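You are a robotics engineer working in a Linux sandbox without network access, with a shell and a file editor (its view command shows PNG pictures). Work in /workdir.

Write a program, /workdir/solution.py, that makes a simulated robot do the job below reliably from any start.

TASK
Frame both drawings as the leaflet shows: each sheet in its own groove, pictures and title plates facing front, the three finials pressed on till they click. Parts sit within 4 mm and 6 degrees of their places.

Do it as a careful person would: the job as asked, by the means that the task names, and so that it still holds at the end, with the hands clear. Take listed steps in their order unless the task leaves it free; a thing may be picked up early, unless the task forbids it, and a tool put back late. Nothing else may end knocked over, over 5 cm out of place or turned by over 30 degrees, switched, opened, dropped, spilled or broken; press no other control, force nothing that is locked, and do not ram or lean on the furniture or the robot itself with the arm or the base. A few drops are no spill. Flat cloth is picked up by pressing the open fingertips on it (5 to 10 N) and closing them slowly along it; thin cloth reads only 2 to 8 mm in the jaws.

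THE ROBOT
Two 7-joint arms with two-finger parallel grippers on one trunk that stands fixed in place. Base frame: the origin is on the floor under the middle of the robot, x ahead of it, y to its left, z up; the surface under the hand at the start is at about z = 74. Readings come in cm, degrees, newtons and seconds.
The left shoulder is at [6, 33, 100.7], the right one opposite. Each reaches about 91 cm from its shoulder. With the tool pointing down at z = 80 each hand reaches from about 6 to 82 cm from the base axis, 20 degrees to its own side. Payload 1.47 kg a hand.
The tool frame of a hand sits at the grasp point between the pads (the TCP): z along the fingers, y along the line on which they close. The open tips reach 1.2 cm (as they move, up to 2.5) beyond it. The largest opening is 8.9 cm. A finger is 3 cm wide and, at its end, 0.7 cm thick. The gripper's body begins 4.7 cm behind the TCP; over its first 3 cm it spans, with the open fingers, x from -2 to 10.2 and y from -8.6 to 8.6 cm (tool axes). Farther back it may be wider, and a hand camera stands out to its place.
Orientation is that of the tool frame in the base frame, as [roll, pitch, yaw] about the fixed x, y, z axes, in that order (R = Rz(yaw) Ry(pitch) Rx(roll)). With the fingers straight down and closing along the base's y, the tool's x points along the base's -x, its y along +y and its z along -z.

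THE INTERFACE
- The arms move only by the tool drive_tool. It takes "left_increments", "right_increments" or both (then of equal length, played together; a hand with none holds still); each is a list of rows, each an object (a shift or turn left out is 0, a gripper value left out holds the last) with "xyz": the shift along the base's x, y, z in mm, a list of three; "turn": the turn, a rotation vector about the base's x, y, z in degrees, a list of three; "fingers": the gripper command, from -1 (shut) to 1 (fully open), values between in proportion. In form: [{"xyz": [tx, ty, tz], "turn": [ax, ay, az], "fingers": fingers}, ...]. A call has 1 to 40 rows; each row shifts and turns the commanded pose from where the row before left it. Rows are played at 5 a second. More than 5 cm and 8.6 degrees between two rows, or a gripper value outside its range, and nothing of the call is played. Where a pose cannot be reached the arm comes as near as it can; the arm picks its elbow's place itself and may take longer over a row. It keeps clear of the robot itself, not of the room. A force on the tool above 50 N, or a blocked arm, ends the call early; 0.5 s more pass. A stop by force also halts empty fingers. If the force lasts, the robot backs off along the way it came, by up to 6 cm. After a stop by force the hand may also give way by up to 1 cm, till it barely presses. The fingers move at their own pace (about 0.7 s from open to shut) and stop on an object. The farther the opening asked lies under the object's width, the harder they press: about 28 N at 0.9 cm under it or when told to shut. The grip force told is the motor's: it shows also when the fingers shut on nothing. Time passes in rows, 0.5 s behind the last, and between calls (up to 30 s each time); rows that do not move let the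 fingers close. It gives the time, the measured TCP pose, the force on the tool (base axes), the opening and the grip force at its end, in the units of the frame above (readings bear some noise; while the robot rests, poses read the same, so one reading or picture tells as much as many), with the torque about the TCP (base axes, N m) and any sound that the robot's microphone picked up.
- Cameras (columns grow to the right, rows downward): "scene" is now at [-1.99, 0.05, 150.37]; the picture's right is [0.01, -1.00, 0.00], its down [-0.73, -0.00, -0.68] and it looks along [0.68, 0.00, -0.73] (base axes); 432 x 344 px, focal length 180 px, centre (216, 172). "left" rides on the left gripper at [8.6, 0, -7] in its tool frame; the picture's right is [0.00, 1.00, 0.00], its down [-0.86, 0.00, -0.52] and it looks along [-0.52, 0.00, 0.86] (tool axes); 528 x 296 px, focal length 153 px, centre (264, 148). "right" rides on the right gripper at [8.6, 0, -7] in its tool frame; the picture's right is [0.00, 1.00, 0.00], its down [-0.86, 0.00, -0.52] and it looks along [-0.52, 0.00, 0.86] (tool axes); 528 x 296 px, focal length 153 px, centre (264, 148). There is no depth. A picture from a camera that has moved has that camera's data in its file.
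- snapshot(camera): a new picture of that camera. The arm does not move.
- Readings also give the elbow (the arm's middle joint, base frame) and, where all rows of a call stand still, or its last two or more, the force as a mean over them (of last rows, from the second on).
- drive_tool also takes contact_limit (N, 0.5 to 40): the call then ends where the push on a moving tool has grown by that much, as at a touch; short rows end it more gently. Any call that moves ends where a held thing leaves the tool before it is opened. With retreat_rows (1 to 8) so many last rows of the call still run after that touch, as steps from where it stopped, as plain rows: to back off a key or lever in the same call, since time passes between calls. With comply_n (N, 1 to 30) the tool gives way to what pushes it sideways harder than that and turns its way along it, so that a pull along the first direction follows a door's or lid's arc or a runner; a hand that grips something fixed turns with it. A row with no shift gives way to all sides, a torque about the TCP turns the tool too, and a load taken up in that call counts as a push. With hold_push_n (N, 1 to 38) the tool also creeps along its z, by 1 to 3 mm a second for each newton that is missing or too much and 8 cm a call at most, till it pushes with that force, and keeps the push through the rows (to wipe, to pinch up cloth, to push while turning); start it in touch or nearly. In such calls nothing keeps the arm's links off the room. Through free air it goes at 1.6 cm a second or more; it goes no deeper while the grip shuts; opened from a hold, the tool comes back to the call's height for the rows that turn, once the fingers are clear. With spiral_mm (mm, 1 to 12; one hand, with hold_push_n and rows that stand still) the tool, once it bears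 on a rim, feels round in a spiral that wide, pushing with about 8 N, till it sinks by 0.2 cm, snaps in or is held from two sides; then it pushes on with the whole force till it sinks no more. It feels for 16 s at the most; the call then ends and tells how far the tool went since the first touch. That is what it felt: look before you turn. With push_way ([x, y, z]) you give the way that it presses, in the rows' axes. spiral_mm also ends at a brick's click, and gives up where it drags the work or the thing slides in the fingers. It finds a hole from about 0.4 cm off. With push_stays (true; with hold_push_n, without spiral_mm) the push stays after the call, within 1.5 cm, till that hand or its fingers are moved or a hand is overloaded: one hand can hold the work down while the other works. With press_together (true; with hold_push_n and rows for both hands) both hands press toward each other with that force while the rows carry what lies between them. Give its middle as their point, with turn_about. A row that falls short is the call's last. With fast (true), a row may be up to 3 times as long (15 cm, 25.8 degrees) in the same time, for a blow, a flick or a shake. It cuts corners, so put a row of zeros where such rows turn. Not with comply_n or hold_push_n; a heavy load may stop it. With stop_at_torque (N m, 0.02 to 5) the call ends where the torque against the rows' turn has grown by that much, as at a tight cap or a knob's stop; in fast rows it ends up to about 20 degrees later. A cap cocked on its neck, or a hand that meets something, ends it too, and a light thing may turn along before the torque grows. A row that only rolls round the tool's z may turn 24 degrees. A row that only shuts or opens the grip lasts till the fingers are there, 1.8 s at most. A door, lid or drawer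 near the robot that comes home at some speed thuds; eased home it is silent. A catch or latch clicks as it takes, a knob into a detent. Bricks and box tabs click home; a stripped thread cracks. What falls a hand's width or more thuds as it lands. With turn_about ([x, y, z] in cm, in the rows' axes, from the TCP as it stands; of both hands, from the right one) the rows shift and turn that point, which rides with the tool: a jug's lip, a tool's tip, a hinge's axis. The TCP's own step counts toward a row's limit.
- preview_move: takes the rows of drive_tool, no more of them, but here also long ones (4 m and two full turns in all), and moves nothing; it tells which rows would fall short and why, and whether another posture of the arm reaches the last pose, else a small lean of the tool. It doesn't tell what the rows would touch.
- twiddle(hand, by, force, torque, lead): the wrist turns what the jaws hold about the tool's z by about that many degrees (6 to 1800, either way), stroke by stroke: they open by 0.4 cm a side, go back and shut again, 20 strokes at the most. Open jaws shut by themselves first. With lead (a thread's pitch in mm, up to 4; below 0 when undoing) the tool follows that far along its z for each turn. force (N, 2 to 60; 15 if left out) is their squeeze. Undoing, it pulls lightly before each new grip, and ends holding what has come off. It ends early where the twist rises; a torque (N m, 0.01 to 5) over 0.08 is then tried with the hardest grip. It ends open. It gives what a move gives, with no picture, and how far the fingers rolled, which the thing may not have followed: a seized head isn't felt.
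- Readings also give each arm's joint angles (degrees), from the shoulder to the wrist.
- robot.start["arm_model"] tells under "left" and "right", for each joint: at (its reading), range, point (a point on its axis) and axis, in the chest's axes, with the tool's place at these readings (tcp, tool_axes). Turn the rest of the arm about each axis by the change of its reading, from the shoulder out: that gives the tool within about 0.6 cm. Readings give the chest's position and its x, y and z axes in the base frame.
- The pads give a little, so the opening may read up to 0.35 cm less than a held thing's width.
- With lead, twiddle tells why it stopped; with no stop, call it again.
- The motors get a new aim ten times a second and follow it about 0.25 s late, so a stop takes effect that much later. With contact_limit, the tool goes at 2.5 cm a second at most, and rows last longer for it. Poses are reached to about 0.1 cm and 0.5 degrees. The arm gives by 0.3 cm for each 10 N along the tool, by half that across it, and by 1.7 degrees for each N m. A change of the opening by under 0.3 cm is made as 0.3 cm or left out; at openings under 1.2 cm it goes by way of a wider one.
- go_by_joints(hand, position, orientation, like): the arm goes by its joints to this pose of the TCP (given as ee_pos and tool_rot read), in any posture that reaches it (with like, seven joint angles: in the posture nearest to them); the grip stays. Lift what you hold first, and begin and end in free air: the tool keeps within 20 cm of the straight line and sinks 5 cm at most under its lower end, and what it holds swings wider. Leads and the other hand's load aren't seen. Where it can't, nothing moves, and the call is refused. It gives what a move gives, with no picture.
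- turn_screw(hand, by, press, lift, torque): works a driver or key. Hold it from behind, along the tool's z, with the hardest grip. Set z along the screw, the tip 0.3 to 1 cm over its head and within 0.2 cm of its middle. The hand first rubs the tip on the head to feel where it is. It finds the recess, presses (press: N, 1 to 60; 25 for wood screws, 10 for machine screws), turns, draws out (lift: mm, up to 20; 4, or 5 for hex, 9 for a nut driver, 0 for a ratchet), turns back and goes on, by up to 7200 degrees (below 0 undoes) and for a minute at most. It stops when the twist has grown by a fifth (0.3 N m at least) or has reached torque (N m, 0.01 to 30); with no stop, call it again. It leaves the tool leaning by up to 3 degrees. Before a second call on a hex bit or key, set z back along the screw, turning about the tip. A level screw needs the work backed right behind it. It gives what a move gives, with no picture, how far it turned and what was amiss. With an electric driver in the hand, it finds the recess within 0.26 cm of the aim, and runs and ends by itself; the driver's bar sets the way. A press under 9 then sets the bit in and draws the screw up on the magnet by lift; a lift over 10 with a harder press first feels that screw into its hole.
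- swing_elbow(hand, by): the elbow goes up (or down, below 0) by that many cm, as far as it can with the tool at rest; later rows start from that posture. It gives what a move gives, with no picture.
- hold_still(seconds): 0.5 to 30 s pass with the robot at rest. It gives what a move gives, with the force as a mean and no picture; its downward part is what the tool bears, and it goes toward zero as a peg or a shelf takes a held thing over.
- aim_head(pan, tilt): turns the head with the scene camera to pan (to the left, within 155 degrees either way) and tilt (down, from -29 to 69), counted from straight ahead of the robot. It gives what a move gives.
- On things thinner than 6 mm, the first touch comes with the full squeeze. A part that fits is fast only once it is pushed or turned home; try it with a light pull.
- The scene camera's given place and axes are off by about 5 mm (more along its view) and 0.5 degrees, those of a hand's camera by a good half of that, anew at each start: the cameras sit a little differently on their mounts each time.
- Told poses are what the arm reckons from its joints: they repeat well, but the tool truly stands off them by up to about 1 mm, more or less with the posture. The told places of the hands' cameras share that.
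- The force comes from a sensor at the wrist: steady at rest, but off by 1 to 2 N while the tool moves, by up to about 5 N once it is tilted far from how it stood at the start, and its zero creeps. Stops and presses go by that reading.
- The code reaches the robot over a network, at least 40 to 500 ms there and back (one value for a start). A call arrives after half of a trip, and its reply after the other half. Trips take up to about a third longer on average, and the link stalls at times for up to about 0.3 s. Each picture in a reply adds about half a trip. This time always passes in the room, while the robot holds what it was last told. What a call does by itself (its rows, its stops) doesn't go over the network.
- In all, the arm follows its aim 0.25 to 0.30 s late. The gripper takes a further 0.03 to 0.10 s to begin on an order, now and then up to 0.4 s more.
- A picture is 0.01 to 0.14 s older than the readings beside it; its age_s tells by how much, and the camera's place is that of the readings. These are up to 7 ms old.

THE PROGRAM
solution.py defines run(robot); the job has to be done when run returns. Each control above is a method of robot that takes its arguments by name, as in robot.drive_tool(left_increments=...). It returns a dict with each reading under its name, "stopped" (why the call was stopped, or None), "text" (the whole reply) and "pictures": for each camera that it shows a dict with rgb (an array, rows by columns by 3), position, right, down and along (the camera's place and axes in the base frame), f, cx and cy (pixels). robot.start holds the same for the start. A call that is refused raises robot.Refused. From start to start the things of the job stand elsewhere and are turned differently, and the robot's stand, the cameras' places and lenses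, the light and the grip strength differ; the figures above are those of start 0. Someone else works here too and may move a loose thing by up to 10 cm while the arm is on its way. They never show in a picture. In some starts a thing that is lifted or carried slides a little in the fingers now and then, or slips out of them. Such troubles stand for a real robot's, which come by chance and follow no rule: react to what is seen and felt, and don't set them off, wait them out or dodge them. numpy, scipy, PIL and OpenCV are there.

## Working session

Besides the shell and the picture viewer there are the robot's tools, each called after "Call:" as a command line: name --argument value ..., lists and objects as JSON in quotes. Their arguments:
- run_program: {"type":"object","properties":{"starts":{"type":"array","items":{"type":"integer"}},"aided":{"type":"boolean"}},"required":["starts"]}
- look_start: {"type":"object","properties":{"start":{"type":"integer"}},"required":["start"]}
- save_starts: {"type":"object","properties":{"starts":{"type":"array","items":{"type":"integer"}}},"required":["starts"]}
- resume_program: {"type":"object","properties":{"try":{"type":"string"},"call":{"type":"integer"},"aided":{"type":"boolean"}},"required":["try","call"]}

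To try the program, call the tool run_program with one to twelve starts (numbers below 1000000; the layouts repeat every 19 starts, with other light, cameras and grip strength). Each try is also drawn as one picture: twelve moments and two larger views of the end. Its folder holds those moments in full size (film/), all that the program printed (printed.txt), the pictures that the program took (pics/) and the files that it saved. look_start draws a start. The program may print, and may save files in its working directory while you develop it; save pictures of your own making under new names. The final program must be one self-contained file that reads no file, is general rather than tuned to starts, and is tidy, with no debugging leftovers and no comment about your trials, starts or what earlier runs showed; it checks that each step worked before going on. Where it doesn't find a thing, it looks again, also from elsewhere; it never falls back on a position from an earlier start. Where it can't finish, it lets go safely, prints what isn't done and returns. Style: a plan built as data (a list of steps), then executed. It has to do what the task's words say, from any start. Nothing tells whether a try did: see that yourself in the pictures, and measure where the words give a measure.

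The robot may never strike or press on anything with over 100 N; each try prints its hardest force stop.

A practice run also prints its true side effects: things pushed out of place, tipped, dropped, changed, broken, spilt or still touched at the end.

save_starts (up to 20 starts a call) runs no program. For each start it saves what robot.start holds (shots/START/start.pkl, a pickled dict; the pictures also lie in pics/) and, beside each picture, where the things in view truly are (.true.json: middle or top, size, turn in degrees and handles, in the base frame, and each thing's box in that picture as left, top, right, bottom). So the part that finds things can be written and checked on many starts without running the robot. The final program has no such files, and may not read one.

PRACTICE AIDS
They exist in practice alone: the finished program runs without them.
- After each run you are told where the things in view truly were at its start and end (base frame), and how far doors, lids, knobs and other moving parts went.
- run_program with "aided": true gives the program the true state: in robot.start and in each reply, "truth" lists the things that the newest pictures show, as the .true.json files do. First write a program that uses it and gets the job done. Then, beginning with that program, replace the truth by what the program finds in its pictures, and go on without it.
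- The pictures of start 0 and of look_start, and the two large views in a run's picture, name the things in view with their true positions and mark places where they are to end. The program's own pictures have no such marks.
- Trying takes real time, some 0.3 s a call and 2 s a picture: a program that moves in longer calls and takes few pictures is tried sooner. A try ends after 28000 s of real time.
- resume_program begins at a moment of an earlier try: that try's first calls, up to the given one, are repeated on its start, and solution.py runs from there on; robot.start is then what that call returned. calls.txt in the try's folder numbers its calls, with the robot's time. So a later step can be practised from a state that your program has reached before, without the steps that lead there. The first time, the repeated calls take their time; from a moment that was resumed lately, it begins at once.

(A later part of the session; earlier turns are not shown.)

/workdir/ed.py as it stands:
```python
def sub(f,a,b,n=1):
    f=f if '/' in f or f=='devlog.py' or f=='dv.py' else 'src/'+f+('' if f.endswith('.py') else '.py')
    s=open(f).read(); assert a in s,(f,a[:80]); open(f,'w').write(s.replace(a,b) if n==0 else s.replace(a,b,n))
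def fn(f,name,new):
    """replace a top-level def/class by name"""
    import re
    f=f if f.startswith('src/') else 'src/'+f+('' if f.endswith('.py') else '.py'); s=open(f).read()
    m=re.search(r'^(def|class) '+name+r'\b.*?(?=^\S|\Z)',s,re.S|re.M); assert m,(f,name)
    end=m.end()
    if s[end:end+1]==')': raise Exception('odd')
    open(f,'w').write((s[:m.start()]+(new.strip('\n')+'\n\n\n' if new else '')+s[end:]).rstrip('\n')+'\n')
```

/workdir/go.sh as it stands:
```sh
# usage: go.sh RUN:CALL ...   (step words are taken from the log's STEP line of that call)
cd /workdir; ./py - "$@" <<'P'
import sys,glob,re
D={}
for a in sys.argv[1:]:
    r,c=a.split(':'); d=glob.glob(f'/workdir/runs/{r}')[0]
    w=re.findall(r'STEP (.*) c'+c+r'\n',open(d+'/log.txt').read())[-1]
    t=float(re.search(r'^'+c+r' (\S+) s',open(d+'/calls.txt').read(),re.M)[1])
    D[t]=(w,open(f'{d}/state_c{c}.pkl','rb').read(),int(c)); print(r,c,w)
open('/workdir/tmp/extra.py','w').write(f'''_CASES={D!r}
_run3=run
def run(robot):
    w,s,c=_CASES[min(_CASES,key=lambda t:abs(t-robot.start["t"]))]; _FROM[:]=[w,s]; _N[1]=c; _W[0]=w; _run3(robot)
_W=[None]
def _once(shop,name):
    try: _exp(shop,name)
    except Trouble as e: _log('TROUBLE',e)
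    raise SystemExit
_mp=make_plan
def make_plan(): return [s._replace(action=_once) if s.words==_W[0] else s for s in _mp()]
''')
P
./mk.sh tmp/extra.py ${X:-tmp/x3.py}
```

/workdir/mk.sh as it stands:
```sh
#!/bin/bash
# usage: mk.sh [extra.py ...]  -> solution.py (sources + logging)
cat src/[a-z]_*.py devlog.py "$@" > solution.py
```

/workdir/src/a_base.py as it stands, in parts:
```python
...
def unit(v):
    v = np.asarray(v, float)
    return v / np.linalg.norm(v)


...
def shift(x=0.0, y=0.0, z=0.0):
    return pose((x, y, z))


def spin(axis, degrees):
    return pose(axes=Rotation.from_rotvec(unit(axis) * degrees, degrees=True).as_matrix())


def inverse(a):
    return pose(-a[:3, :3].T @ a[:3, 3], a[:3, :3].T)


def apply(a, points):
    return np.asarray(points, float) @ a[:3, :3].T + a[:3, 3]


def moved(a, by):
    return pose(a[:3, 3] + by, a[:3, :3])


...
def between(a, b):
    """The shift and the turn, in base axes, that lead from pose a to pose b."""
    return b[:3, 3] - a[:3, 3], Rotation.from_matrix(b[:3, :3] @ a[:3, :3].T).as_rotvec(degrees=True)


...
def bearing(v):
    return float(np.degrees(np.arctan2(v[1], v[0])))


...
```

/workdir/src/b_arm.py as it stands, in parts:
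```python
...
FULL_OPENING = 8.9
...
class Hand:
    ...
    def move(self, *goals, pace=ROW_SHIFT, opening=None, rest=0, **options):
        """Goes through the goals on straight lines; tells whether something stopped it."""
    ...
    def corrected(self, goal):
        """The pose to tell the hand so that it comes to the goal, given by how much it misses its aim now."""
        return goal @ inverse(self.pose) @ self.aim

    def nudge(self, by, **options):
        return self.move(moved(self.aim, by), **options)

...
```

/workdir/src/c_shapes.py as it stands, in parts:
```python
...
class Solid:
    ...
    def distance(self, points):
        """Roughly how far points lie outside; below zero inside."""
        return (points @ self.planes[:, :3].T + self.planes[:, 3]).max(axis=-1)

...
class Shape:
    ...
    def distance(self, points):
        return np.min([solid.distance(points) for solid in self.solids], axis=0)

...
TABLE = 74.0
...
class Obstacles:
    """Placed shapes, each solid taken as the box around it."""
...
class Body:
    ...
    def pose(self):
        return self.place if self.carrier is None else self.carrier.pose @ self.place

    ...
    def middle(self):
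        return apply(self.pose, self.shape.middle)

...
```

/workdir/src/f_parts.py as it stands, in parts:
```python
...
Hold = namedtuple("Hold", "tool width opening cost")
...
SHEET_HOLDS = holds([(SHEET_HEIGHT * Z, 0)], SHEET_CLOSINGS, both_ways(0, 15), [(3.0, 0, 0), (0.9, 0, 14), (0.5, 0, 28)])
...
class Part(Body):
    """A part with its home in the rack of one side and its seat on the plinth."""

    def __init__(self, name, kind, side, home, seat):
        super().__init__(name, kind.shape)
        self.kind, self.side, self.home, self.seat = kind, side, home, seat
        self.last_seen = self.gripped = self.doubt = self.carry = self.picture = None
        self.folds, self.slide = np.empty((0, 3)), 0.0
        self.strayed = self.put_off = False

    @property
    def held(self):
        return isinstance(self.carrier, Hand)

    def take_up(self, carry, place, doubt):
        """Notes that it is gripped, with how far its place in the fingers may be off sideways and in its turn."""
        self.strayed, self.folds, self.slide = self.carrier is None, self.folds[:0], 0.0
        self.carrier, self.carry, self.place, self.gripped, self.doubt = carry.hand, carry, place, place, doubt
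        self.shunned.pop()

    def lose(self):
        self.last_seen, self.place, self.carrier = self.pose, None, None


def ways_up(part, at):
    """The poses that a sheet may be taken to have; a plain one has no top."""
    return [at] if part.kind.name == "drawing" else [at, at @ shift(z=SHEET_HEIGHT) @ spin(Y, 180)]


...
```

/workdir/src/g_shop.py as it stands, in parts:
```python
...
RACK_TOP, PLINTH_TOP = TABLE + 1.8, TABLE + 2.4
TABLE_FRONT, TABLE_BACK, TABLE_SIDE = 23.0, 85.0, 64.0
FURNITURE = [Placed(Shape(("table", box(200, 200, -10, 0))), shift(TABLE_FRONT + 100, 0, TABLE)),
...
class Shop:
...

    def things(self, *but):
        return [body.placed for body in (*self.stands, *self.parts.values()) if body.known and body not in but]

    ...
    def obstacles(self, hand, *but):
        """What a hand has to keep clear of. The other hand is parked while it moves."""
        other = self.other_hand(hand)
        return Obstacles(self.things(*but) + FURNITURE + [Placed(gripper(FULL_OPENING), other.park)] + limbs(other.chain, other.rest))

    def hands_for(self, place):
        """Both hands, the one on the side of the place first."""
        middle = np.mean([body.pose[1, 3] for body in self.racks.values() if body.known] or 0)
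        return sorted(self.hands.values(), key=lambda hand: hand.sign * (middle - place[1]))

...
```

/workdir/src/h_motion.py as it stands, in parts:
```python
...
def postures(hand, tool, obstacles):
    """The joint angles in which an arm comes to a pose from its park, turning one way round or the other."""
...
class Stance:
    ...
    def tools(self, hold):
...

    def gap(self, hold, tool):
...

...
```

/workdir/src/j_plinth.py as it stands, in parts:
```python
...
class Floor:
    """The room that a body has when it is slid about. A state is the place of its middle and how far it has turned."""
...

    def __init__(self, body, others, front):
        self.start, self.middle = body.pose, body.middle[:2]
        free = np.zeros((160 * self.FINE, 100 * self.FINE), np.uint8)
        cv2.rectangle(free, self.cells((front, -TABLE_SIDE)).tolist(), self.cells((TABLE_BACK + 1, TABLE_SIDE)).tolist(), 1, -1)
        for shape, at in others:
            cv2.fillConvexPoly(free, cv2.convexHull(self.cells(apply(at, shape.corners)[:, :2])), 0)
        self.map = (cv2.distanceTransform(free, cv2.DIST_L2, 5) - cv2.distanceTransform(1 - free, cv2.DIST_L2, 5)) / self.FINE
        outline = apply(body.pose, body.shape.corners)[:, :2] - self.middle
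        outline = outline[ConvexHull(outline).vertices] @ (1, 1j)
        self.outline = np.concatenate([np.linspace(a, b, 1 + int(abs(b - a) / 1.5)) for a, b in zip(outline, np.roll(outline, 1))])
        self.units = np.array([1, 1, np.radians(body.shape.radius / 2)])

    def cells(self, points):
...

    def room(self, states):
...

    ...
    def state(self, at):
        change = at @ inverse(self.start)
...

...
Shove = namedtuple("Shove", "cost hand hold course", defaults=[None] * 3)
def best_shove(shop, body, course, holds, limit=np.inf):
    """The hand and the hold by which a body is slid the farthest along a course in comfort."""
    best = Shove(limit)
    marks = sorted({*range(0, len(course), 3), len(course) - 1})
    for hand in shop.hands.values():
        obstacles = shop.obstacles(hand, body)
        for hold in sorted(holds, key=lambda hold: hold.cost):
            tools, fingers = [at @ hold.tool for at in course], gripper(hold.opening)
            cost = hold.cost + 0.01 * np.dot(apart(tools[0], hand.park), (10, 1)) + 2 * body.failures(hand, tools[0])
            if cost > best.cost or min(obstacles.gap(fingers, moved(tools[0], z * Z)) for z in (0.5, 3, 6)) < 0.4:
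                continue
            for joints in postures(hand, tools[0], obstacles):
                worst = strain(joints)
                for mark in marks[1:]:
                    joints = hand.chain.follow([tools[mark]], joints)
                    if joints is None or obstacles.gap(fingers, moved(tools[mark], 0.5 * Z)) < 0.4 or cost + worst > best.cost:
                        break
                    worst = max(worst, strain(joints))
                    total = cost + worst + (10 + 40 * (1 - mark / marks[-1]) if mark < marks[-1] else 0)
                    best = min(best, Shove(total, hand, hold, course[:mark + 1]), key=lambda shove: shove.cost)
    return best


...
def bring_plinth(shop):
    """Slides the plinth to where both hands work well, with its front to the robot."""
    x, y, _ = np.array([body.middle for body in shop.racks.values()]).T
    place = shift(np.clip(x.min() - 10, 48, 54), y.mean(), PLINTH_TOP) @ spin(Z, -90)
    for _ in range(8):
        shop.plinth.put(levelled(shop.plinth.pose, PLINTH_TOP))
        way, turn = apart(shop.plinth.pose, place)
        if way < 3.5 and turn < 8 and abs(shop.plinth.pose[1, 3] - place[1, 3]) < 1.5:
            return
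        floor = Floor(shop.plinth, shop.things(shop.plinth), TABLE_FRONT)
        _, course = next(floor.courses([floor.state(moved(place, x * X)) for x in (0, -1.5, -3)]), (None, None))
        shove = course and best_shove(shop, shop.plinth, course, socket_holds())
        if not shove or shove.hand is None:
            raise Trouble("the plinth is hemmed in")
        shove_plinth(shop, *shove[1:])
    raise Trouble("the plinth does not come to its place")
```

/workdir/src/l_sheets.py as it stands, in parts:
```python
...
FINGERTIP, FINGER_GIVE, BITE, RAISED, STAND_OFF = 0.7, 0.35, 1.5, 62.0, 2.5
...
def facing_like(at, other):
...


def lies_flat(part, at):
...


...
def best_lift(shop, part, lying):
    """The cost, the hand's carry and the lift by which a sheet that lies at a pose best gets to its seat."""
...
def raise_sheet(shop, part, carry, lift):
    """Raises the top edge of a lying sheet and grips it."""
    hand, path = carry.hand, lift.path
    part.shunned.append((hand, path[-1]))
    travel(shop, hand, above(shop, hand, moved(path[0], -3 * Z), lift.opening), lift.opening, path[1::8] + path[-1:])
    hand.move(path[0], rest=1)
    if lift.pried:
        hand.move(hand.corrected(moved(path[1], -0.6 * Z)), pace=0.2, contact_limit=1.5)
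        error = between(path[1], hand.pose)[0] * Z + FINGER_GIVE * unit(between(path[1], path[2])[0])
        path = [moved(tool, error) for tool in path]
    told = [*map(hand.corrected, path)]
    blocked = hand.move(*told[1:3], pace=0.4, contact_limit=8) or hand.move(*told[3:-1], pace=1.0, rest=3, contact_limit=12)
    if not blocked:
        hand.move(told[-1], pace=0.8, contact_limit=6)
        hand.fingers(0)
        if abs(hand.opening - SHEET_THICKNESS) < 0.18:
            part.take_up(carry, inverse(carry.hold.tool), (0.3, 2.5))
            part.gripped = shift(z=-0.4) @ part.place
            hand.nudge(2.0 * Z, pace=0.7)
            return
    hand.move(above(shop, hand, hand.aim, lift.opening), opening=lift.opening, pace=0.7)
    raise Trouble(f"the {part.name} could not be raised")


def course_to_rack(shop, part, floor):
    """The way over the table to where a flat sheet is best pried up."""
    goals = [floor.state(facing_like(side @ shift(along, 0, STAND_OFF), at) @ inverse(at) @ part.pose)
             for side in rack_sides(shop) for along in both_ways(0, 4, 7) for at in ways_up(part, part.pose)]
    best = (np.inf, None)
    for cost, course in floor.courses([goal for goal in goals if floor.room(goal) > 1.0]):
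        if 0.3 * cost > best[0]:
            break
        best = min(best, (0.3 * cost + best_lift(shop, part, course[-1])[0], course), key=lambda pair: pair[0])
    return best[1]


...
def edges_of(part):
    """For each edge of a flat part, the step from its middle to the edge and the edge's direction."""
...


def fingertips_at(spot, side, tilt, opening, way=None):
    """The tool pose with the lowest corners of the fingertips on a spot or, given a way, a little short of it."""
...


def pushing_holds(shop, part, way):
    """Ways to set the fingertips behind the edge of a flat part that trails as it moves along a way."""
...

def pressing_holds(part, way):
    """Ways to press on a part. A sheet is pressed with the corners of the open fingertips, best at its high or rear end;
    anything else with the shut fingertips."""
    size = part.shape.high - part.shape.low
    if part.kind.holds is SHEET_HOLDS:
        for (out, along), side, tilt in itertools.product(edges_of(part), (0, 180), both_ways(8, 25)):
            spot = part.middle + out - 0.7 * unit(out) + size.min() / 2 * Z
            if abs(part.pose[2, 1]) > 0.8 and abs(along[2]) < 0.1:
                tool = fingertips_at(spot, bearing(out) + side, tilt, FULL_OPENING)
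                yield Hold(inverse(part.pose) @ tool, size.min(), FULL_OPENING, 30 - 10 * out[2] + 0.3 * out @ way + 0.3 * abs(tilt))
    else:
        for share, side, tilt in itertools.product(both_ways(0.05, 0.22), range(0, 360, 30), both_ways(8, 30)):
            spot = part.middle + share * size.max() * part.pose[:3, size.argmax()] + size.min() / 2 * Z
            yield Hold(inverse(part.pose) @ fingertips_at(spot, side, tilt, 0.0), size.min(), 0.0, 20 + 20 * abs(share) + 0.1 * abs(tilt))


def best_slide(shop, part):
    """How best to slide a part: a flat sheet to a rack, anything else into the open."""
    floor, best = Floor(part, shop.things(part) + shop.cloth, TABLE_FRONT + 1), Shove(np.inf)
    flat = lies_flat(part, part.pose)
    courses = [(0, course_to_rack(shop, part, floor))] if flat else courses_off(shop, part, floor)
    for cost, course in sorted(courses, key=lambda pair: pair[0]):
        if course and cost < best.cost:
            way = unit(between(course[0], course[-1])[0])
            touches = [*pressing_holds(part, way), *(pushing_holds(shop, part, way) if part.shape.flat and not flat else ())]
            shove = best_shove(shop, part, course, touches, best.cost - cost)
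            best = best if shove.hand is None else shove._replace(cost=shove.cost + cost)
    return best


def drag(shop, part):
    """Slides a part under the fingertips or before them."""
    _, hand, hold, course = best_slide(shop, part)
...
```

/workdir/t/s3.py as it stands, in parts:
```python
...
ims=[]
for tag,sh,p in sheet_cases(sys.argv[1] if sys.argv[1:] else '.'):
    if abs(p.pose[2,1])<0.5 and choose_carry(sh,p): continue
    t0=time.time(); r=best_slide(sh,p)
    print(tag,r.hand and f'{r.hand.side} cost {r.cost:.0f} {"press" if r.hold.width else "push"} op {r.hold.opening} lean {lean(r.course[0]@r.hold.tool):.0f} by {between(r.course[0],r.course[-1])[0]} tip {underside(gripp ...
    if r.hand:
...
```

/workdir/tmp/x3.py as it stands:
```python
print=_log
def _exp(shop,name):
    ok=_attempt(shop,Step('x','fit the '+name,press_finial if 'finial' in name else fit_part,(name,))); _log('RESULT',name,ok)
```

View /workdir/tmp/m.png

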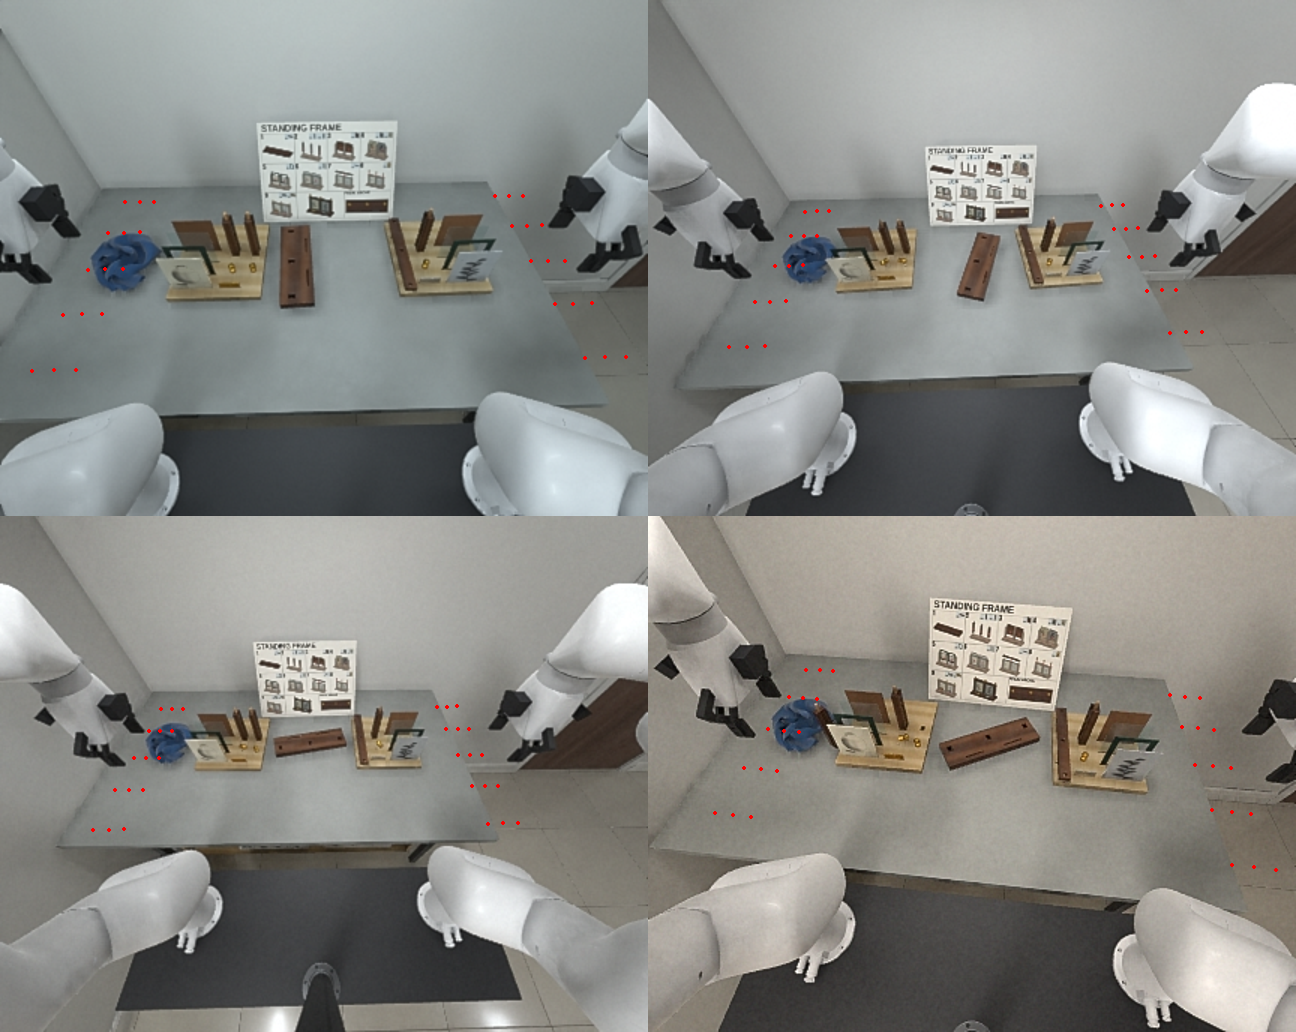

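```bash
cd /workdir; grep -n "TABLE_SIDE\|TABLE_FRONT\|TABLE_BACK" src/*.py | cut -c1-170; ./py - <<'E'
from ed import *
sub('g_shop','TABLE_FRONT, TABLE_BACK, TABLE_SIDE = 23.0, 85.0, 64.0','TABLE_FRONT, TABLE_BACK, TABLE_SIDE = 23.0, 85.0, 66.0\nSAFE_SIDE = 58.5')
sub('g_shop','''    def things(self''','''    @property
    def midline(self):
        """The y of the line between the racks, which is the middle of the workplace."""
        return np.mean([body.pose[1, 3] for body in self.racks.values() if body.known] or 0)

    def things(self''')
sub('g_shop','''        middle = np.mean([body.pose[1, 3] for body in self.racks.values() if body.known] or 0)
        return sorted(self.hands.values(), key=lambda hand: hand.sign * (middle - place[1]))''','''        return sorted(self.hands.values(), key=lambda hand: hand.sign * (self.midline - place[1]))''')
sub('j_plinth','''    def __init__(self, body, others, front):''','''    def __init__(self, shop, body, others=()):''')
sub('j_plinth','''        cv2.rectangle(free, self.cells((front, -TABLE_SIDE)).tolist(), self.cells((TABLE_BACK + 1, TABLE_SIDE)).tolist(), 1, -1)
        for shape, at in others:''','''        cv2.rectangle(free, *self.cells([(TABLE_FRONT, shop.midline - SAFE_SIDE), (TABLE_BACK + 1, TABLE_SIDE)]).tolist(), 1, -1)
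        for shape, at in [*shop.things(body), *others]:''')
sub('j_plinth','Floor(shop.plinth, shop.things(shop.plinth), TABLE_FRONT)','Floor(shop, shop.plinth)')
sub('j_plinth','''    x, y, _ = np.array([body.middle for body in shop.racks.values()]).T
    place = shift(np.clip(x.min() - 10, 48, 54), y.mean(), PLINTH_TOP) @ spin(Z, -90)''','''    nearest = min(body.middle[0] for body in shop.racks.values())
    place = shift(np.clip(nearest - 10, 48, 54), shop.midline, PLINTH_TOP) @ spin(Z, -90)''')
sub('l_sheets','''        hand.move(hand.corrected(moved(path[1], -0.6 * Z)), pace=0.2, contact_limit=1.5)
''','''        if not hand.move(hand.corrected(moved(path[1], -0.6 * Z)), pace=0.2, contact_limit=1.5):
            hand.nudge(0.7 * Z, rest=1)
''')
fn('l_sheets','course_to_rack','''
def courses_to_rack(shop, part, floor):
    """The best ways over the table to where a flat sheet is pried up, each with what speaks against it."""
    goals = [floor.state(facing_like(side @ shift(along, 0, STAND_OFF), at) @ inverse(at) @ part.pose)
             for side in rack_sides(shop) for along in both_ways(0, 4, 7) for at in ways_up(part, part.pose)]
    best = np.inf
    for length, course in floor.courses([goal for goal in goals if floor.room(goal) > 1.0]):
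        if 0.3 * length > best + 12:
            break
        cost = 0.3 * length + best_lift(shop, part, course[-1])[0]
        best = min(best, cost)
        yield cost, course
''')
fn('l_sheets','pressing_holds','''
def pressing_holds(part, course):
    """Ways to press on a part. A sheet is pressed with the corners of the open fingertips, best at its high end and
    where they stay on it as they creep; anything else with the shut fingertips."""
    size, back = part.shape.high - part.shape.low, inverse(part.pose)
    if part.kind.holds is not SHEET_HOLDS:
        for share, side, tilt in itertools.product(both_ways(0.05, 0.22), range(0, 360, 30), both_ways(8, 30)):
            spot = part.middle + share * size.max() * part.pose[:3, size.argmax()] + size.min() / 2 * Z
            yield Hold(back @ fingertips_at(spot, side, tilt, 0.0), size.min(), 0.0, 20 + 20 * abs(share) + 0.1 * abs(tilt))
        return
    for (out, along), share, opening in itertools.product(edges_of(part), (0.2, 0.55, 0.87), (FULL_OPENING, 5.0)):
        spots = apply(back, part.middle + share * out + np.outer((-1, 1), along) * (opening + FINGERTIP) / 2)
        if abs(part.pose[2, 1]) > 0.8 and abs(along[2]) < 0.1 and part.shape.distance(spots).max() < 0:
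            steps = np.array([apply(inverse(a) @ b, spots) - spots for a, b in zip(course, course[1:])])
            crept = spots + 1.5 * steps / np.linalg.norm(steps + 1e-6, axis=2, keepdims=True) * (1, 0, 1)
            cost = 25 + 30 * (part.shape.distance(crept) > 0).mean() + 2 * (FULL_OPENING - opening) - 10 * share * out[2]
            for side, tilt in itertools.product((0, 180), both_ways(8, 25)):
                tool = fingertips_at(part.middle + share * out + size.min() / 2 * Z, bearing(out) + side, tilt, opening)
                yield Hold(back @ tool, size.min(), opening, cost + 0.3 * abs(tilt))
''')
fn('l_sheets','best_slide','''
def best_slide(shop, part):
    """How best to slide a part: a flat sheet to a rack; or else into the open."""
    floor, best = Floor(shop, part, shop.cloth), Shove(np.inf)
    for courses in (courses_to_rack, courses_off)[not lies_flat(part, part.pose):]:
        for cost, course in sorted(courses(shop, part, floor), key=lambda pair: pair[0]):
            if cost < best.cost:
                touches = [*pressing_holds(part, course)]
                if part.shape.flat and courses is courses_off:
                    touches += pushing_holds(shop, part, unit(between(course[0], course[-1])[0]))
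                shove = best_shove(shop, part, course, touches, best.cost - cost)
                best = best if shove.hand is None else shove._replace(cost=shove.cost + cost)
        if best.hand is not None:
            break
    return best
''')
sub('j_plinth','''        obstacles = shop.obstacles(hand, body)
        for hold''','''        obstacles, standing = shop.obstacles(hand, body), Obstacles(shop.things(body, *shop.stands))
        for hold''')
sub('j_plinth','''                continue
            for joints in postures(hand, tools[0], obstacles):''','''                continue
            cost += 15 * max(1.2 - standing.gap(fingers, tools[0]), 0)
            for joints in postures(hand, tools[0], obstacles):''')
E
./py t/s3.py
```

```text
src/g_shop.py:6:TABLE_FRONT, TABLE_BACK, TABLE_SIDE = 23.0, 85.0, 64.0
src/g_shop.py:7:FURNITURE = [Placed(Shape(("table", box(200, 200, -10, 0))), shift(TABLE_FRONT + 100, 0, TABLE)),
src/g_shop.py:8:             Placed(Shape(("leaflet", box(20, 200, 0, 34))), shift(TABLE_BACK + 10, 0, TABLE))]
src/g_shop.py:65:        spots = corners(np.arange(TABLE_FRONT, TABLE_BACK, pitch), np.arange(-TABLE_SIDE, TABLE_SIDE, pitch), [TABLE])
src/i_find.py:46:        edges = fit.share * fit.support / (fit.support + 2) * (apply(fit.pose, part.shape.middle)[0] < TABLE_BACK - 2)
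src/j_plinth.py:13:        cv2.rectangle(free, self.cells((front, -TABLE_SIDE)).tolist(), self.cells((TABLE_BACK + 1, TABLE_SIDE)).tolist(), 1, -1)
src/j_plinth.py:40:        low = np.r_[((15, -TABLE_SIDE) - self.middle) // self.CELL[:2], -27].astype(int)
src/j_plinth.py:41:        steps = np.moveaxis(np.indices((48, int(2 * TABLE_SIDE / self.CELL[1]) + 2, 55)), 0, -1)
src/j_plinth.py:142:        floor = Floor(shop.plinth, shop.things(shop.plinth), TABLE_FRONT)
src/l_sheets.py:194:    floor, best = Floor(part, shop.things(part) + shop.cloth, TABLE_FRONT + 1), Shove(np.inf)
47 right backing right cost 36 press op 8.9 lean 8 by [ 4.91 -0.97  0.  ] tip 2.0 2s
47 left drawing left cost 54 press op 8.9 lean 8 by [2.47 4.34 0.  ] tip 1.0 1s
47 right drawing right cost 26 push op 6.0 lean 15 by [-4.99  0.36  0.  ] tip 1.9 4s
48 right backing right cost 46 push op 0.0 lean 0 by [ -0.33 -14.     0.  ] tip 2.0 3s
49 left drawing left cost 51 press op 5.0 lean 8 by [  9.03 -11.97   0.  ] tip 4.9 0s
49 left mount None 0s
50 right drawing right cost 39 press op 8.9 lean 8 by [-6.72 -1.95  0.  ] tip 2.2 5s
51 right drawing right cost 39 push op 0.0 lean 0 by [  0.05 -15.     0.  ] tip 0.1 8s
53 right mount right cost 47 push op 6.0 lean 0 by [  0.64 -12.98   0.  ] tip 1.9 7s
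56 left backing None 4s
56 left mount left cost 37 push op 6.0 lean 0 by [-4.2  15.44  0.  ] tip 1.9 6s
57 right drawing left cost 40 push op 0.0 lean 15 by [ -4.39 -12.24   0.  ] tip 2.5 2s
58 left backing right cost 45 press op 8.9 lean 8 by [4.02 8.82 0.  ] tip 0.3 4s
58 right backing right cost 42 press op 8.9 lean 8 by [  4.11 -16.09   0.  ] tip 0.3 10s
49 right pane right cost 48 press op 8.9 lean 8 by [ 5.87 14.89  0.  ] tip 5.2 5s
52 left pane left cost 24 push op 6.0 lean 0 by [-16.97   0.97   0.  ] tip 1.9 1s
53 left pane left cost 21 push op 0.0 lean 15 by [-7.   -0.25  0.  ] tip 1.9 1s
53 right pane right cost 33 push op 6.0 lean 0 by [-8.   0.1  0. ] tip 0.1 5s
57 left pane left cost 31 push op 6.0 lean 0 by [-22.    -0.04   0.  ] tip 1.9 0s
```

```bash
cd /workdir; ./py - <<'E'
from ed import *
sub('l_sheets','''cost = 25 + 30 * (part.shape.distance(crept) > 0).mean() + 2 * (FULL_OPENING - opening) - 10 * share * out[2]''','''cost = 25 + 30 * (part.shape.distance(crept) > 0).mean() + 2 * (FULL_OPENING - opening)
            cost += 6 * (part.middle[2] - TABLE) - 8 * share * out[2]''')
E
./go.sh 039_start48:137 039_start47:231 039_start49:200 039_start52:171 039_start51:197 039_start57:248
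```

```text
039_start48 137 fit the right backing
039_start47 231 fit the right backing
039_start49 200 fit the left drawing
039_start52 171 fit the right drawing
039_start51 197 fit the left drawing
039_start57 248 fit the right drawing
```

Call:
resume_program --try "039_start48" --call 137 --aided true

```text
start 48: the program ran to its end; ended at 546 s after 76 calls; force stops 0; side effects: none; picture: runs/044_start48/film.png
truly, at the start (base frame, cm): frame plinth middle [66.5, 3.8, 75.2], turned 101.0 degrees; end post middle [68.7, 30.5, 82.9], turned -91.0 degrees; middle post middle [68.6, 24.7, 82.9], turned -91.0 degrees; end post middle [69.0, -23.0, 82.9], turned 90.0 degrees; glazing pane middle [65.3, 40.6, 81.1], turned -91.0 degrees; window mount middle [60.6, 40.6, 81.2], turned -91.0 degrees; pot study middle [56.3, 40.7, 81.1], turned -91.0 degrees; backing board middle [69.8, 40.5, 81.1], turned -91.0 degrees; gold title plate middle [56.2, 30.7, 76.4], turned -91.0 degrees; glazing pane middle [65.5, -33.0, 81.1], turned -90.0 degrees; window mount middle [60.8, -33.0, 81.2], turned -90.0 degrees; leaf study middle [56.5, -33.0, 81.1], turned -90.0 degrees; backing board middle [70.0, -33.0, 81.1], turned -90.0 degrees; silver title plate middle [56.5, -23.0, 76.4], turned -90.0 degrees; top rail middle [67.0, -17.1, 77.2], turned 0.0 degrees; finial middle [63.0, 30.2, 76.7], turned -9.0 degrees
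truly, at the end (base frame, cm): frame plinth middle [54.1, 3.8, 75.2], turned -93.0 degrees; end post middle [56.1, 15.8, 83.5], turned -93.0 degrees; middle post middle [55.5, 3.7, 83.5], turned -93.0 degrees; end post middle [54.9, -8.5, 83.5], turned 87.0 degrees; glazing pane middle [65.3, 40.6, 81.1], turned -91.0 degrees; window mount middle [60.6, 40.6, 81.2], turned -91.0 degrees; pot study middle [56.3, 40.7, 81.1], turned -91.0 degrees; backing board middle [56.7, 9.8, 83.2], turned -93.0 degrees; glazing pane middle [65.6, -33.0, 81.1], turned -90.0 degrees; window mount middle [61.1, -33.0, 81.1], turned -90.0 degrees; leaf study middle [56.6, -33.0, 81.1], turned -90.0 degrees; backing board middle [56.2, -2.4, 83.2], turned 87.0 degrees; silver title plate middle [56.6, -23.0, 76.4], turned -90.0 degrees; top rail middle [67.1, -17.1, 77.2], turned 0.0 degrees; finial middle [63.0, 30.2, 76.7], turned -9.0 degrees; finial middle [61.6, 24.8, 77.3], turned -91.0 degrees
```

Call:
resume_program --try "039_start47" --call 231 --aided true

```text
start 47: the program ran to its end; ended at 919 s after 162 calls; force stops 0; side effects: none; picture: runs/045_start47/film.png
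truly, at the start (base frame, cm): frame plinth middle [61.3, 0.5, 75.2], turned -178.0 degrees; end post middle [68.4, 24.0, 82.9], turned -92.0 degrees; middle post middle [68.2, 18.2, 82.9], turned -92.0 degrees; end post middle [61.6, -45.2, 82.5], turned -78.0 degrees; glazing pane middle [65.4, 34.1, 81.1], turned -92.0 degrees; window mount middle [60.7, 34.3, 81.2], turned -92.0 degrees; pot study middle [56.4, 34.5, 81.1], turned -92.0 degrees; backing board middle [69.8, 33.9, 81.1], turned -92.0 degrees; gold title plate middle [55.9, 24.5, 76.4], turned -92.0 degrees; glazing pane middle [65.5, -38.0, 81.1], turned -90.0 degrees; window mount middle [61.0, -37.9, 81.2], turned -90.0 degrees; leaf study middle [56.5, -38.0, 81.1], turned -90.0 degrees; backing board middle [70.0, -38.0, 81.1], turned -90.0 degrees; silver title plate middle [56.5, -28.0, 76.4], turned -90.0 degrees; top rail middle [67.0, -22.1, 77.2], turned 0.0 degrees; finial middle [61.6, 22.3, 76.7], turned -37.0 degrees
truly, at the end (base frame, cm): frame plinth middle [53.5, -2.0, 75.2], turned -91.0 degrees; end post middle [55.3, 10.2, 83.5], turned -92.0 degrees; middle post middle [54.9, -2.0, 83.5], turned -92.0 degrees; end post middle [54.6, -14.2, 83.5], turned 88.0 degrees; glazing pane middle [65.4, 34.3, 81.1], turned -93.0 degrees; window mount middle [60.7, 34.5, 81.2], turned -93.0 degrees; pot study middle [56.4, 34.7, 81.1], turned -93.0 degrees; backing board middle [56.1, 4.0, 83.2], turned -92.0 degrees; gold title plate middle [55.9, 24.7, 76.4], turned -93.0 degrees; glazing pane middle [65.5, -38.0, 81.1], turned -90.0 degrees; window mount middle [60.7, -37.9, 81.1], turned -90.0 degrees; leaf study middle [56.5, -38.0, 81.1], turned -90.0 degrees; backing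 board middle [65.6, 8.3, 74.1], turned -11.0 degrees; silver title plate middle [56.5, -28.0, 76.4], turned -90.0 degrees; top rail middle [67.0, -22.1, 77.2], turned 0.0 degrees; finial middle [61.1, 18.7, 77.3], turned -93.0 degrees
```

Call:
resume_program --try "039_start49" --call 200 --aided true

```text
start 49: the program ran to its end; ended at 678 s after 100 calls; force stops 0; side effects: none; picture: runs/046_start49/film.png
truly, at the start (base frame, cm): frame plinth middle [65.9, 0.1, 75.2], turned -152.0 degrees; end post middle [68.0, 28.2, 82.9], turned -94.0 degrees; middle post middle [67.6, 22.5, 82.9], turned -94.0 degrees; end post middle [69.0, -23.0, 82.9], turned 90.0 degrees; glazing pane middle [65.1, 38.5, 81.1], turned -94.0 degrees; window mount middle [60.8, 38.7, 81.2], turned -94.0 degrees; pot study middle [56.2, 39.0, 81.1], turned -94.0 degrees; backing board middle [69.6, 38.2, 81.1], turned -94.0 degrees; gold title plate middle [55.5, 29.1, 76.4], turned -94.0 degrees; glazing pane middle [65.5, -33.0, 81.1], turned -90.0 degrees; window mount middle [60.8, -33.0, 81.2], turned -90.0 degrees; leaf study middle [56.5, -33.0, 81.1], turned -90.0 degrees; backing board middle [70.0, -33.0, 81.1], turned -90.0 degrees; silver title plate middle [56.5, -23.0, 76.4], turned -90.0 degrees; top rail middle [67.0, -17.1, 77.2], turned 0.0 degrees; finial middle [61.4, 31.0, 76.7], turned 28.0 degrees
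truly, at the end (base frame, cm): frame plinth middle [54.3, 2.7, 75.2], turned -91.0 degrees; end post middle [55.8, 14.9, 83.5], turned -89.0 degrees; middle post middle [55.8, 2.7, 83.5], turned -92.0 degrees; end post middle [55.6, -9.5, 83.5], turned 89.0 degrees; glazing pane middle [65.1, 38.5, 81.1], turned -94.0 degrees; window mount middle [60.9, 38.8, 81.2], turned -94.0 degrees; pot study middle [56.1, 8.8, 83.2], turned -90.0 degrees; backing board middle [56.7, 8.7, 83.2], turned -90.0 degrees; gold title plate middle [55.7, 29.1, 76.4], turned -94.0 degrees; glazing pane middle [65.5, -33.0, 81.1], turned -90.0 degrees; window mount middle [60.8, -33.0, 81.2], turned -90.0 degrees; leaf study middle [56.5, -33.0, 81.1], turned -90.0 degrees; backing board middle [56.6, -3.4, 83.2], turned -91.0 degrees; silver title plate middle [56.5, -23.0, 76.4], turned -90.0 degrees; top rail middle [67.0, -17.1, 77.2], turned 0.0 degrees; finial middle [59.6, 17.9, 74.9], turned 96.0 degrees
```

Call:
resume_program --try "039_start52" --call 171 --aided true

```text
start 52: the program ran to its end; ended at 825 s after 124 calls; force stops 0; side effects: none; picture: runs/047_start52/film.png
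truly, at the start (base frame, cm): frame plinth middle [59.7, -3.0, 75.2], turned 8.0 degrees; end post middle [63.3, 24.7, 82.9], turned -93.0 degrees; middle post middle [62.9, 19.0, 82.9], turned -93.0 degrees; end post middle [62.7, -28.5, 82.9], turned 94.0 degrees; glazing pane middle [60.4, 34.9, 81.1], turned -93.0 degrees; window mount middle [55.7, 35.2, 81.2], turned -93.0 degrees; pot study middle [51.4, 35.5, 81.1], turned -93.0 degrees; backing board middle [64.9, 34.7, 81.1], turned -93.0 degrees; gold title plate middle [50.8, 25.5, 76.4], turned -93.0 degrees; glazing pane middle [60.0, -38.7, 81.1], turned -86.0 degrees; window mount middle [55.3, -39.1, 81.2], turned -86.0 degrees; leaf study middle [51.0, -39.4, 81.1], turned -86.0 degrees; backing board middle [64.5, -38.4, 81.1], turned -86.0 degrees; silver title plate middle [50.3, -29.4, 76.4], turned -86.0 degrees; top rail middle [60.3, -22.8, 77.2], turned 4.0 degrees; finial middle [58.0, 23.9, 76.7], turned -136.0 degrees
truly, at the end (base frame, cm): frame plinth middle [51.1, -1.9, 75.2], turned -88.0 degrees; end post middle [52.0, 10.3, 83.5], turned -87.0 degrees; middle post middle [52.5, -1.9, 83.5], turned -87.0 degrees; end post middle [52.9, -14.1, 83.5], turned 91.0 degrees; glazing pane middle [60.4, 34.9, 81.1], turned -93.0 degrees; window mount middle [55.7, 35.2, 81.2], turned -93.0 degrees; pot study middle [52.5, 4.3, 83.2], turned -88.0 degrees; gold title plate middle [50.8, 25.5, 76.4], turned -93.0 degrees; glazing pane middle [60.0, -38.7, 81.1], turned -86.0 degrees; window mount middle [55.8, -39.0, 81.1], turned -86.0 degrees; leaf study middle [53.8, -37.7, 80.9], turned -176.0 degrees; backing board middle [53.7, -8.0, 83.2], turned -88.0 degrees; silver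 title plate middle [50.3, -29.4, 76.4], turned -86.0 degrees; top rail middle [60.3, -22.8, 77.2], turned 4.0 degrees
```

Call:
resume_program --try "039_start51" --call 197 --aided true

```text
start 51: the program ran to its end; ended at 452 s after 33 calls; force stops 0; side effects: none; picture: runs/048_start51/film.png
truly, at the start (base frame, cm): frame plinth middle [57.0, 4.3, 75.2], turned -8.0 degrees; end post middle [64.0, 24.0, 82.9], turned -90.0 degrees; middle post middle [64.0, 18.2, 82.9], turned -90.0 degrees; end post middle [64.0, -28.0, 82.9], turned 90.0 degrees; glazing pane middle [60.5, 34.0, 81.1], turned -90.0 degrees; window mount middle [55.8, 34.0, 81.2], turned -90.0 degrees; pot study middle [51.5, 34.0, 81.1], turned -90.0 degrees; backing board middle [65.0, 34.0, 81.1], turned -90.0 degrees; gold title plate middle [51.5, 24.0, 76.4], turned -90.0 degrees; glazing pane middle [60.5, -38.0, 81.1], turned -90.0 degrees; window mount middle [55.8, -38.0, 81.2], turned -90.0 degrees; leaf study middle [51.5, -38.0, 81.1], turned -90.0 degrees; backing board middle [65.0, -38.0, 81.1], turned -90.0 degrees; silver title plate middle [51.5, -28.0, 76.4], turned -90.0 degrees; top rail middle [62.0, -22.1, 77.2], turned 0.0 degrees; finial middle [56.7, 22.6, 76.7], turned 49.0 degrees
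truly, at the end (base frame, cm): frame plinth middle [52.0, -2.0, 75.2], turned -87.0 degrees; end post middle [52.9, 10.3, 83.5], turned -87.0 degrees; middle post middle [53.5, -1.9, 83.5], turned -87.0 degrees; end post middle [54.0, -14.1, 83.5], turned 91.0 degrees; glazing pane middle [60.5, 34.0, 81.1], turned -90.0 degrees; window mount middle [56.3, 34.0, 81.1], turned -90.0 degrees; pot study middle [53.5, 4.3, 83.2], turned -87.0 degrees; backing board middle [54.1, 4.2, 83.2], turned -87.0 degrees; gold title plate middle [51.5, 24.0, 76.4], turned -90.0 degrees; glazing pane middle [60.5, -38.0, 81.1], turned -90.0 degrees; window mount middle [55.8, -38.0, 81.2], turned -90.0 degrees; leaf study middle [51.5, -38.0, 81.1], turned -90.0 degrees; backing board middle [54.7, -7.9, 83.2], turned -87.0 degrees; silver title plate middle [51.5, -28.0, 76.4], turned -90.0 degrees; top rail middle [62.0, -22.1, 77.2], turned 0.0 degrees; left frame board middle [62.0, 28.0, 75.2], turned -90.0 degrees
```

Call:
resume_program --try "039_start57" --call 248 --aided true

```text
start 57: the program ran to its end; ended at 882 s after 97 calls; force stops 0; side effects: none; picture: runs/049_start57/film.png
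truly, at the start (base frame, cm): frame plinth middle [64.2, 3.3, 75.2], turned -112.0 degrees; end post middle [69.0, 29.0, 82.9], turned -90.0 degrees; middle post middle [69.0, 23.2, 82.9], turned -90.0 degrees; end post middle [66.8, -41.7, 82.6], turned -72.0 degrees; glazing pane middle [65.5, 39.0, 81.1], turned -90.0 degrees; window mount middle [60.8, 39.0, 81.2], turned -90.0 degrees; pot study middle [56.5, 39.0, 81.1], turned -90.0 degrees; backing board middle [70.0, 39.0, 81.1], turned -90.0 degrees; gold title plate middle [56.5, 29.0, 76.4], turned -90.0 degrees; glazing pane middle [65.5, -33.0, 81.1], turned -90.0 degrees; window mount middle [60.8, -33.0, 81.2], turned -90.0 degrees; leaf study middle [56.5, -33.0, 81.1], turned -90.0 degrees; backing board middle [70.0, -33.0, 81.1], turned -90.0 degrees; silver title plate middle [56.5, -23.0, 76.4], turned -90.0 degrees; top rail middle [67.0, -17.1, 77.2], turned 0.0 degrees; finial middle [62.0, 29.0, 77.3], turned -90.0 degrees
truly, at the end (base frame, cm): frame plinth middle [54.0, 2.8, 75.2], turned -96.0 degrees; end post middle [56.6, 14.8, 83.5], turned -95.0 degrees; middle post middle [55.4, 2.7, 83.5], turned -97.0 degrees; end post middle [54.2, -9.5, 83.5], turned 85.0 degrees; glazing pane middle [65.5, 39.0, 81.1], turned -90.0 degrees; window mount middle [60.8, 39.0, 81.2], turned -90.0 degrees; pot study middle [56.3, 8.8, 83.2], turned -96.0 degrees; backing board middle [56.9, 8.6, 83.2], turned -96.0 degrees; gold title plate middle [56.5, 29.0, 76.4], turned -90.0 degrees; glazing pane middle [65.6, -33.0, 81.1], turned -90.0 degrees; window mount middle [60.9, -33.0, 81.2], turned -90.0 degrees; leaf study middle [55.1, -3.5, 83.2], turned -95.0 degrees; backing board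 middle [55.8, -3.5, 83.2], turned -96.0 degrees; silver title plate middle [56.6, -22.9, 76.4], turned -90.0 degrees; top rail middle [67.2, -17.0, 77.2], turned 0.0 degrees; finial middle [62.0, 29.0, 77.3], turned -90.0 degrees
```

```bash
cd /workdir; cat > lg.sh <<'E'
# short log of a run: lg.sh 040 [n]
grep -v '^   c\|best_way_round\|resemblance\|find_stand\|anchor\|stripes\|best_lift\|presence\|measure\|choose_carry F\| drag \|REGAIN\|^calls\|^STEP' /workdir/runs/$1*/log.txt | awk '/^ hunt/{h=$0;next} /^ inspect/{if(h)print h; h=""} {print}' | sed 's/ \[[0-9.]*s\]//; s/  */ /g; s/\(left\|right\) \(drawing\|backing\|mount\|pane\|title plate\|finial\) //' | cut -c1-130 | head -${2:-40}
E
for r in 044 045 046 047 048 049; do echo == $r; ./lg.sh $r 22; done
```

```text
== 044
 hunt 0.71 [ 77.16 -32.82 76.01] up [0. 1. 0.]
 inspect True err [-0.04 0.08 0.11] yaw -0.4 tilt 90
 best_slide right cost 46 push op 0.0 lean 0 by [ -0.34 -14. 0. ]
 hunt 0.89 [ 76.85 -44.9 74.21] up [-0. 1. -0.]
 inspect True err [-0.05 -0. 0.11] yaw 0.4 tilt 90
 best_slide right cost 77 press op 5.0 lean 8 by [-32.93 18.08 0. ]
 inspect True err [-0.03 0.01 0.08] yaw 0.5 tilt 90
fit the right backing: the could not be raised
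 hunt 0.97 [ 46.37 -26.8 74.19] up [0. 1. 0.]
 inspect True err [-0.03 -0. 0.09] yaw 0.3 tilt 90
 insert height 0.05
 seated share 0.91 len 31 off [-0. 0.02 0.07] 0.1
RESULT True
== 045
 hunt 0.88 [64.13 -9.37 75.58] up [ 0.02 0.98 -0.19]
 inspect True err [-0.1 -0.1 0.24] yaw -0.1 tilt 100
 best_slide right cost 45 push op 6.0 lean 0 by [ 3.48 17.66 0. ]
 hunt 0.94 [66.21 7.46 74.13] up [-0. 1. 0.]
 inspect True err [ 0.01 -0.04 0.03] yaw -0.3 tilt 90
 best_slide left cost 48 press op 8.9 lean 8 by [-6.99 5.22 0. ]
 hunt 0.97 [66.39 7.31 74.13] up [0. 1. 0.]
 inspect True err [-0.01 0.01 0.03] yaw 0.0 tilt 90
 best_slide left cost 51 press op 8.9 lean 8 by [-6.96 4.2 0. ]
 hunt 0.97 [66.98 5.58 74.15] up [-0. 1. 0.]
 inspect True err [-0.02 0.08 0.05] yaw 0.4 tilt 90
 best_slide left cost 50 press op 8.9 lean 8 by [-6.32 3.58 0. ]
 hunt 0.96 [66.72 5.77 74.13] up [ 0. -1. 0.]
 inspect True err [0.02 0.07 0.03] yaw -0.1 tilt 90
 best_slide left cost 48 press op 8.9 lean 8 by [-4.82 2.16 0. ]
 hunt 0.94 [66.51 5.82 74.13] up [-0. 1. 0.]
 inspect True err [0.01 0.02 0.03] yaw 0.1 tilt 90
 best_slide left cost 45 press op 8.9 lean 8 by [-4.17 1.82 0. ]
 hunt 0.94 [66.32 6.37 74.12] up [-0. 1. 0.]
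 inspect True err [ 0.02 -0.03 0.02] yaw -0.0 tilt 90
 best_slide left cost 44 press op 8.9 lean 8 by [-3.6 0.97 0. ]
fit the right backing: the does not come to lie well
== 046
 hunt 0.85 [62.78 22.35 78.38] up [ 0.01 -0.94 -0.33]
 inspect True err [-0.22 -0.14 0.14] yaw -0.0 tilt 110
 best_slide left cost 78 press op 5.0 lean 8 by [ 9.02 -11.98 0. ]
 hunt 0.89 [68.15 14.63 76.12] up [ 0.14 0.98 -0.17]
 inspect True err [-0.25 -0.17 0.12] yaw 0.0 tilt 99
 best_slide left cost 22 push op 6.0 lean 0 by [ 0.79 -8.97 0. ]
 hunt 0.98 [68.6 13.24 74.21] up [-0. -1. 0.]
 inspect True err [-0.2 -0.16 0.11] yaw -0.3 tilt 90
 best_slide left cost 54 press op 8.9 lean 8 by [ 7.15 2.38 -0. ]
 inspect True err [-0.29 -0.14 0.11] yaw 0.3 tilt 90
 best_slide left cost 45 press op 8.9 lean 8 by [ 0.82 0.19 -0. ]
 inspect True err [-0.23 -0.19 0.11] yaw 0.1 tilt 90
 best_slide left cost 47 press op 8.9 lean 8 by [ 0.49 -0.39 -0. ]
 inspect True err [-0.22 -0.12 0.1 ] yaw 0.4 tilt 90
 best_slide left cost 46 press op 8.9 lean 8 by [ 0.35 -0.43 0. ]
 inspect True err [-0.24 -0.2 0.09] yaw 0.2 tilt 90
 best_slide left cost 47 press op 8.9 lean 8 by [ 0.44 -0.61 0. ]
fit the left drawing: the does not come to lie well
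 inspect True err [-0.28 -0.19 0.12] yaw 0.2 tilt 90
 insert height 2.09
 seated share 0.81 len 29 off [ 0.01 -0.01 0.16] 0.2
RESULT True
== 047
 hunt 0.45 [ 54.54 -37.61 82.76] up [0.95 0.3 0. ]
 inspect False err [ 6.23 9.2 12.64] yaw 88.3 tilt 90
 hunt 0.43 [81.11 -2.93 80.75] up [-0. 0. 1.]
 inspect False err [ 30.11 -18.59 2.36] yaw -95.5 tilt 0
 hunt 0.44 [81.42 -0.87 83.65] up [ 0.07 -0.11 0.99]
 inspect False err [27.99 5.05 -2.44] yaw 26.6 tilt 0
fit the right drawing: the is not to be found
 hunt 0.60 [ 53.92 -37.68 81. ] up [-0.94 -0.34 0.01]
 inspect True err [0.12 0.02 0.1 ] yaw 1.3 tilt 90
 choose_carry right cost 43.5 hold 20 w 0.3 cam -86 lean 20 -> 180 55 True
fit the right drawing: the is not where it was
 hunt 0.58 [ 53.92 -37.66 81.03] up [-0.94 0.34 -0.01]
 inspect True err [0.12 0.04 0.13] yaw 1.2 tilt 90
 choose_carry right cost 53.3 hold 20 w 0.3 cam 94 lean 20 -> -0 55 True
fit the right drawing: the is not where it was
 hunt 0.45 [ 53.72 -39.1 81.72] up [0.05 0.35 0.94]
 inspect True err [0.13 0.04 0.14] yaw 1.0 tilt 90
 choose_carry right cost 58.4 hold 20 w 0.3 cam -86 lean 20 -> 180 55 True
fit the right drawing: the is not where it was
RESULT False
== 048
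 hunt 0.90 [54.77 28.77 82.48] up [-0. -0.24 -0.97]
 inspect True err [-0.06 0.05 0.03] yaw 0.3 tilt 14
 choose_carry left cost 25.3 hold 14 w 0.3 cam -84 lean 14 -> -88 0 False
 insert height 1.16
 seated share 0.91 len 30 off [ 0.02 -0.02 0.14] 0.2
RESULT True
== 049
 hunt 0.93 [ 47.41 -16. 76.62] up [-0.05 0.95 -0.29]
 inspect True err [-0.14 -0.01 0.21] yaw 0.1 tilt 106
 best_slide left cost 41 push op 0.0 lean 30 by [ -4.42 -12.23 0. ]
 hunt 0.81 [ 47.26 -16.63 76.34] up [-0. 0.96 -0.3 ]
 inspect True err [-0.14 -0.03 0.24] yaw 0.4 tilt 107
 best_slide left cost 39 push op 0.0 lean 15 by [ -4.36 -12.25 0. ]
 hunt 0.89 [ 47.26 -16.63 76.33] up [-0. 0.96 -0.29]
 inspect True err [-0.14 -0.03 0.23] yaw 0.4 tilt 107
 best_slide right cost 52 push op 0.0 lean 15 by [ -4.36 -12.25 0. ]
 hunt 0.87 [ 47.25 -16.61 76.35] up [-0. 0.96 -0.29]
 inspect True err [-0.15 -0.01 0.25] yaw 0.5 tilt 107
 best_slide left cost 55 press op 8.9 lean 8 by [-8.85 -1.63 0. ]
 hunt 0.88 [ 42.63 -17.74 74.33] up [-0. 1. -0.]
 inspect True err [-0.17 -0.04 0.23] yaw -0.2 tilt 90
 best_slide right cost 48 press op 8.9 lean 8 by [ 0.97 -1.76 0. ]
 inspect True err [-0.17 -0.03 0.17] yaw -0.1 tilt 90
 insert height 2.07
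 seated share 0.76 len 27 off [-0.01 0.01 0.26] 0.2
RESULT True
```

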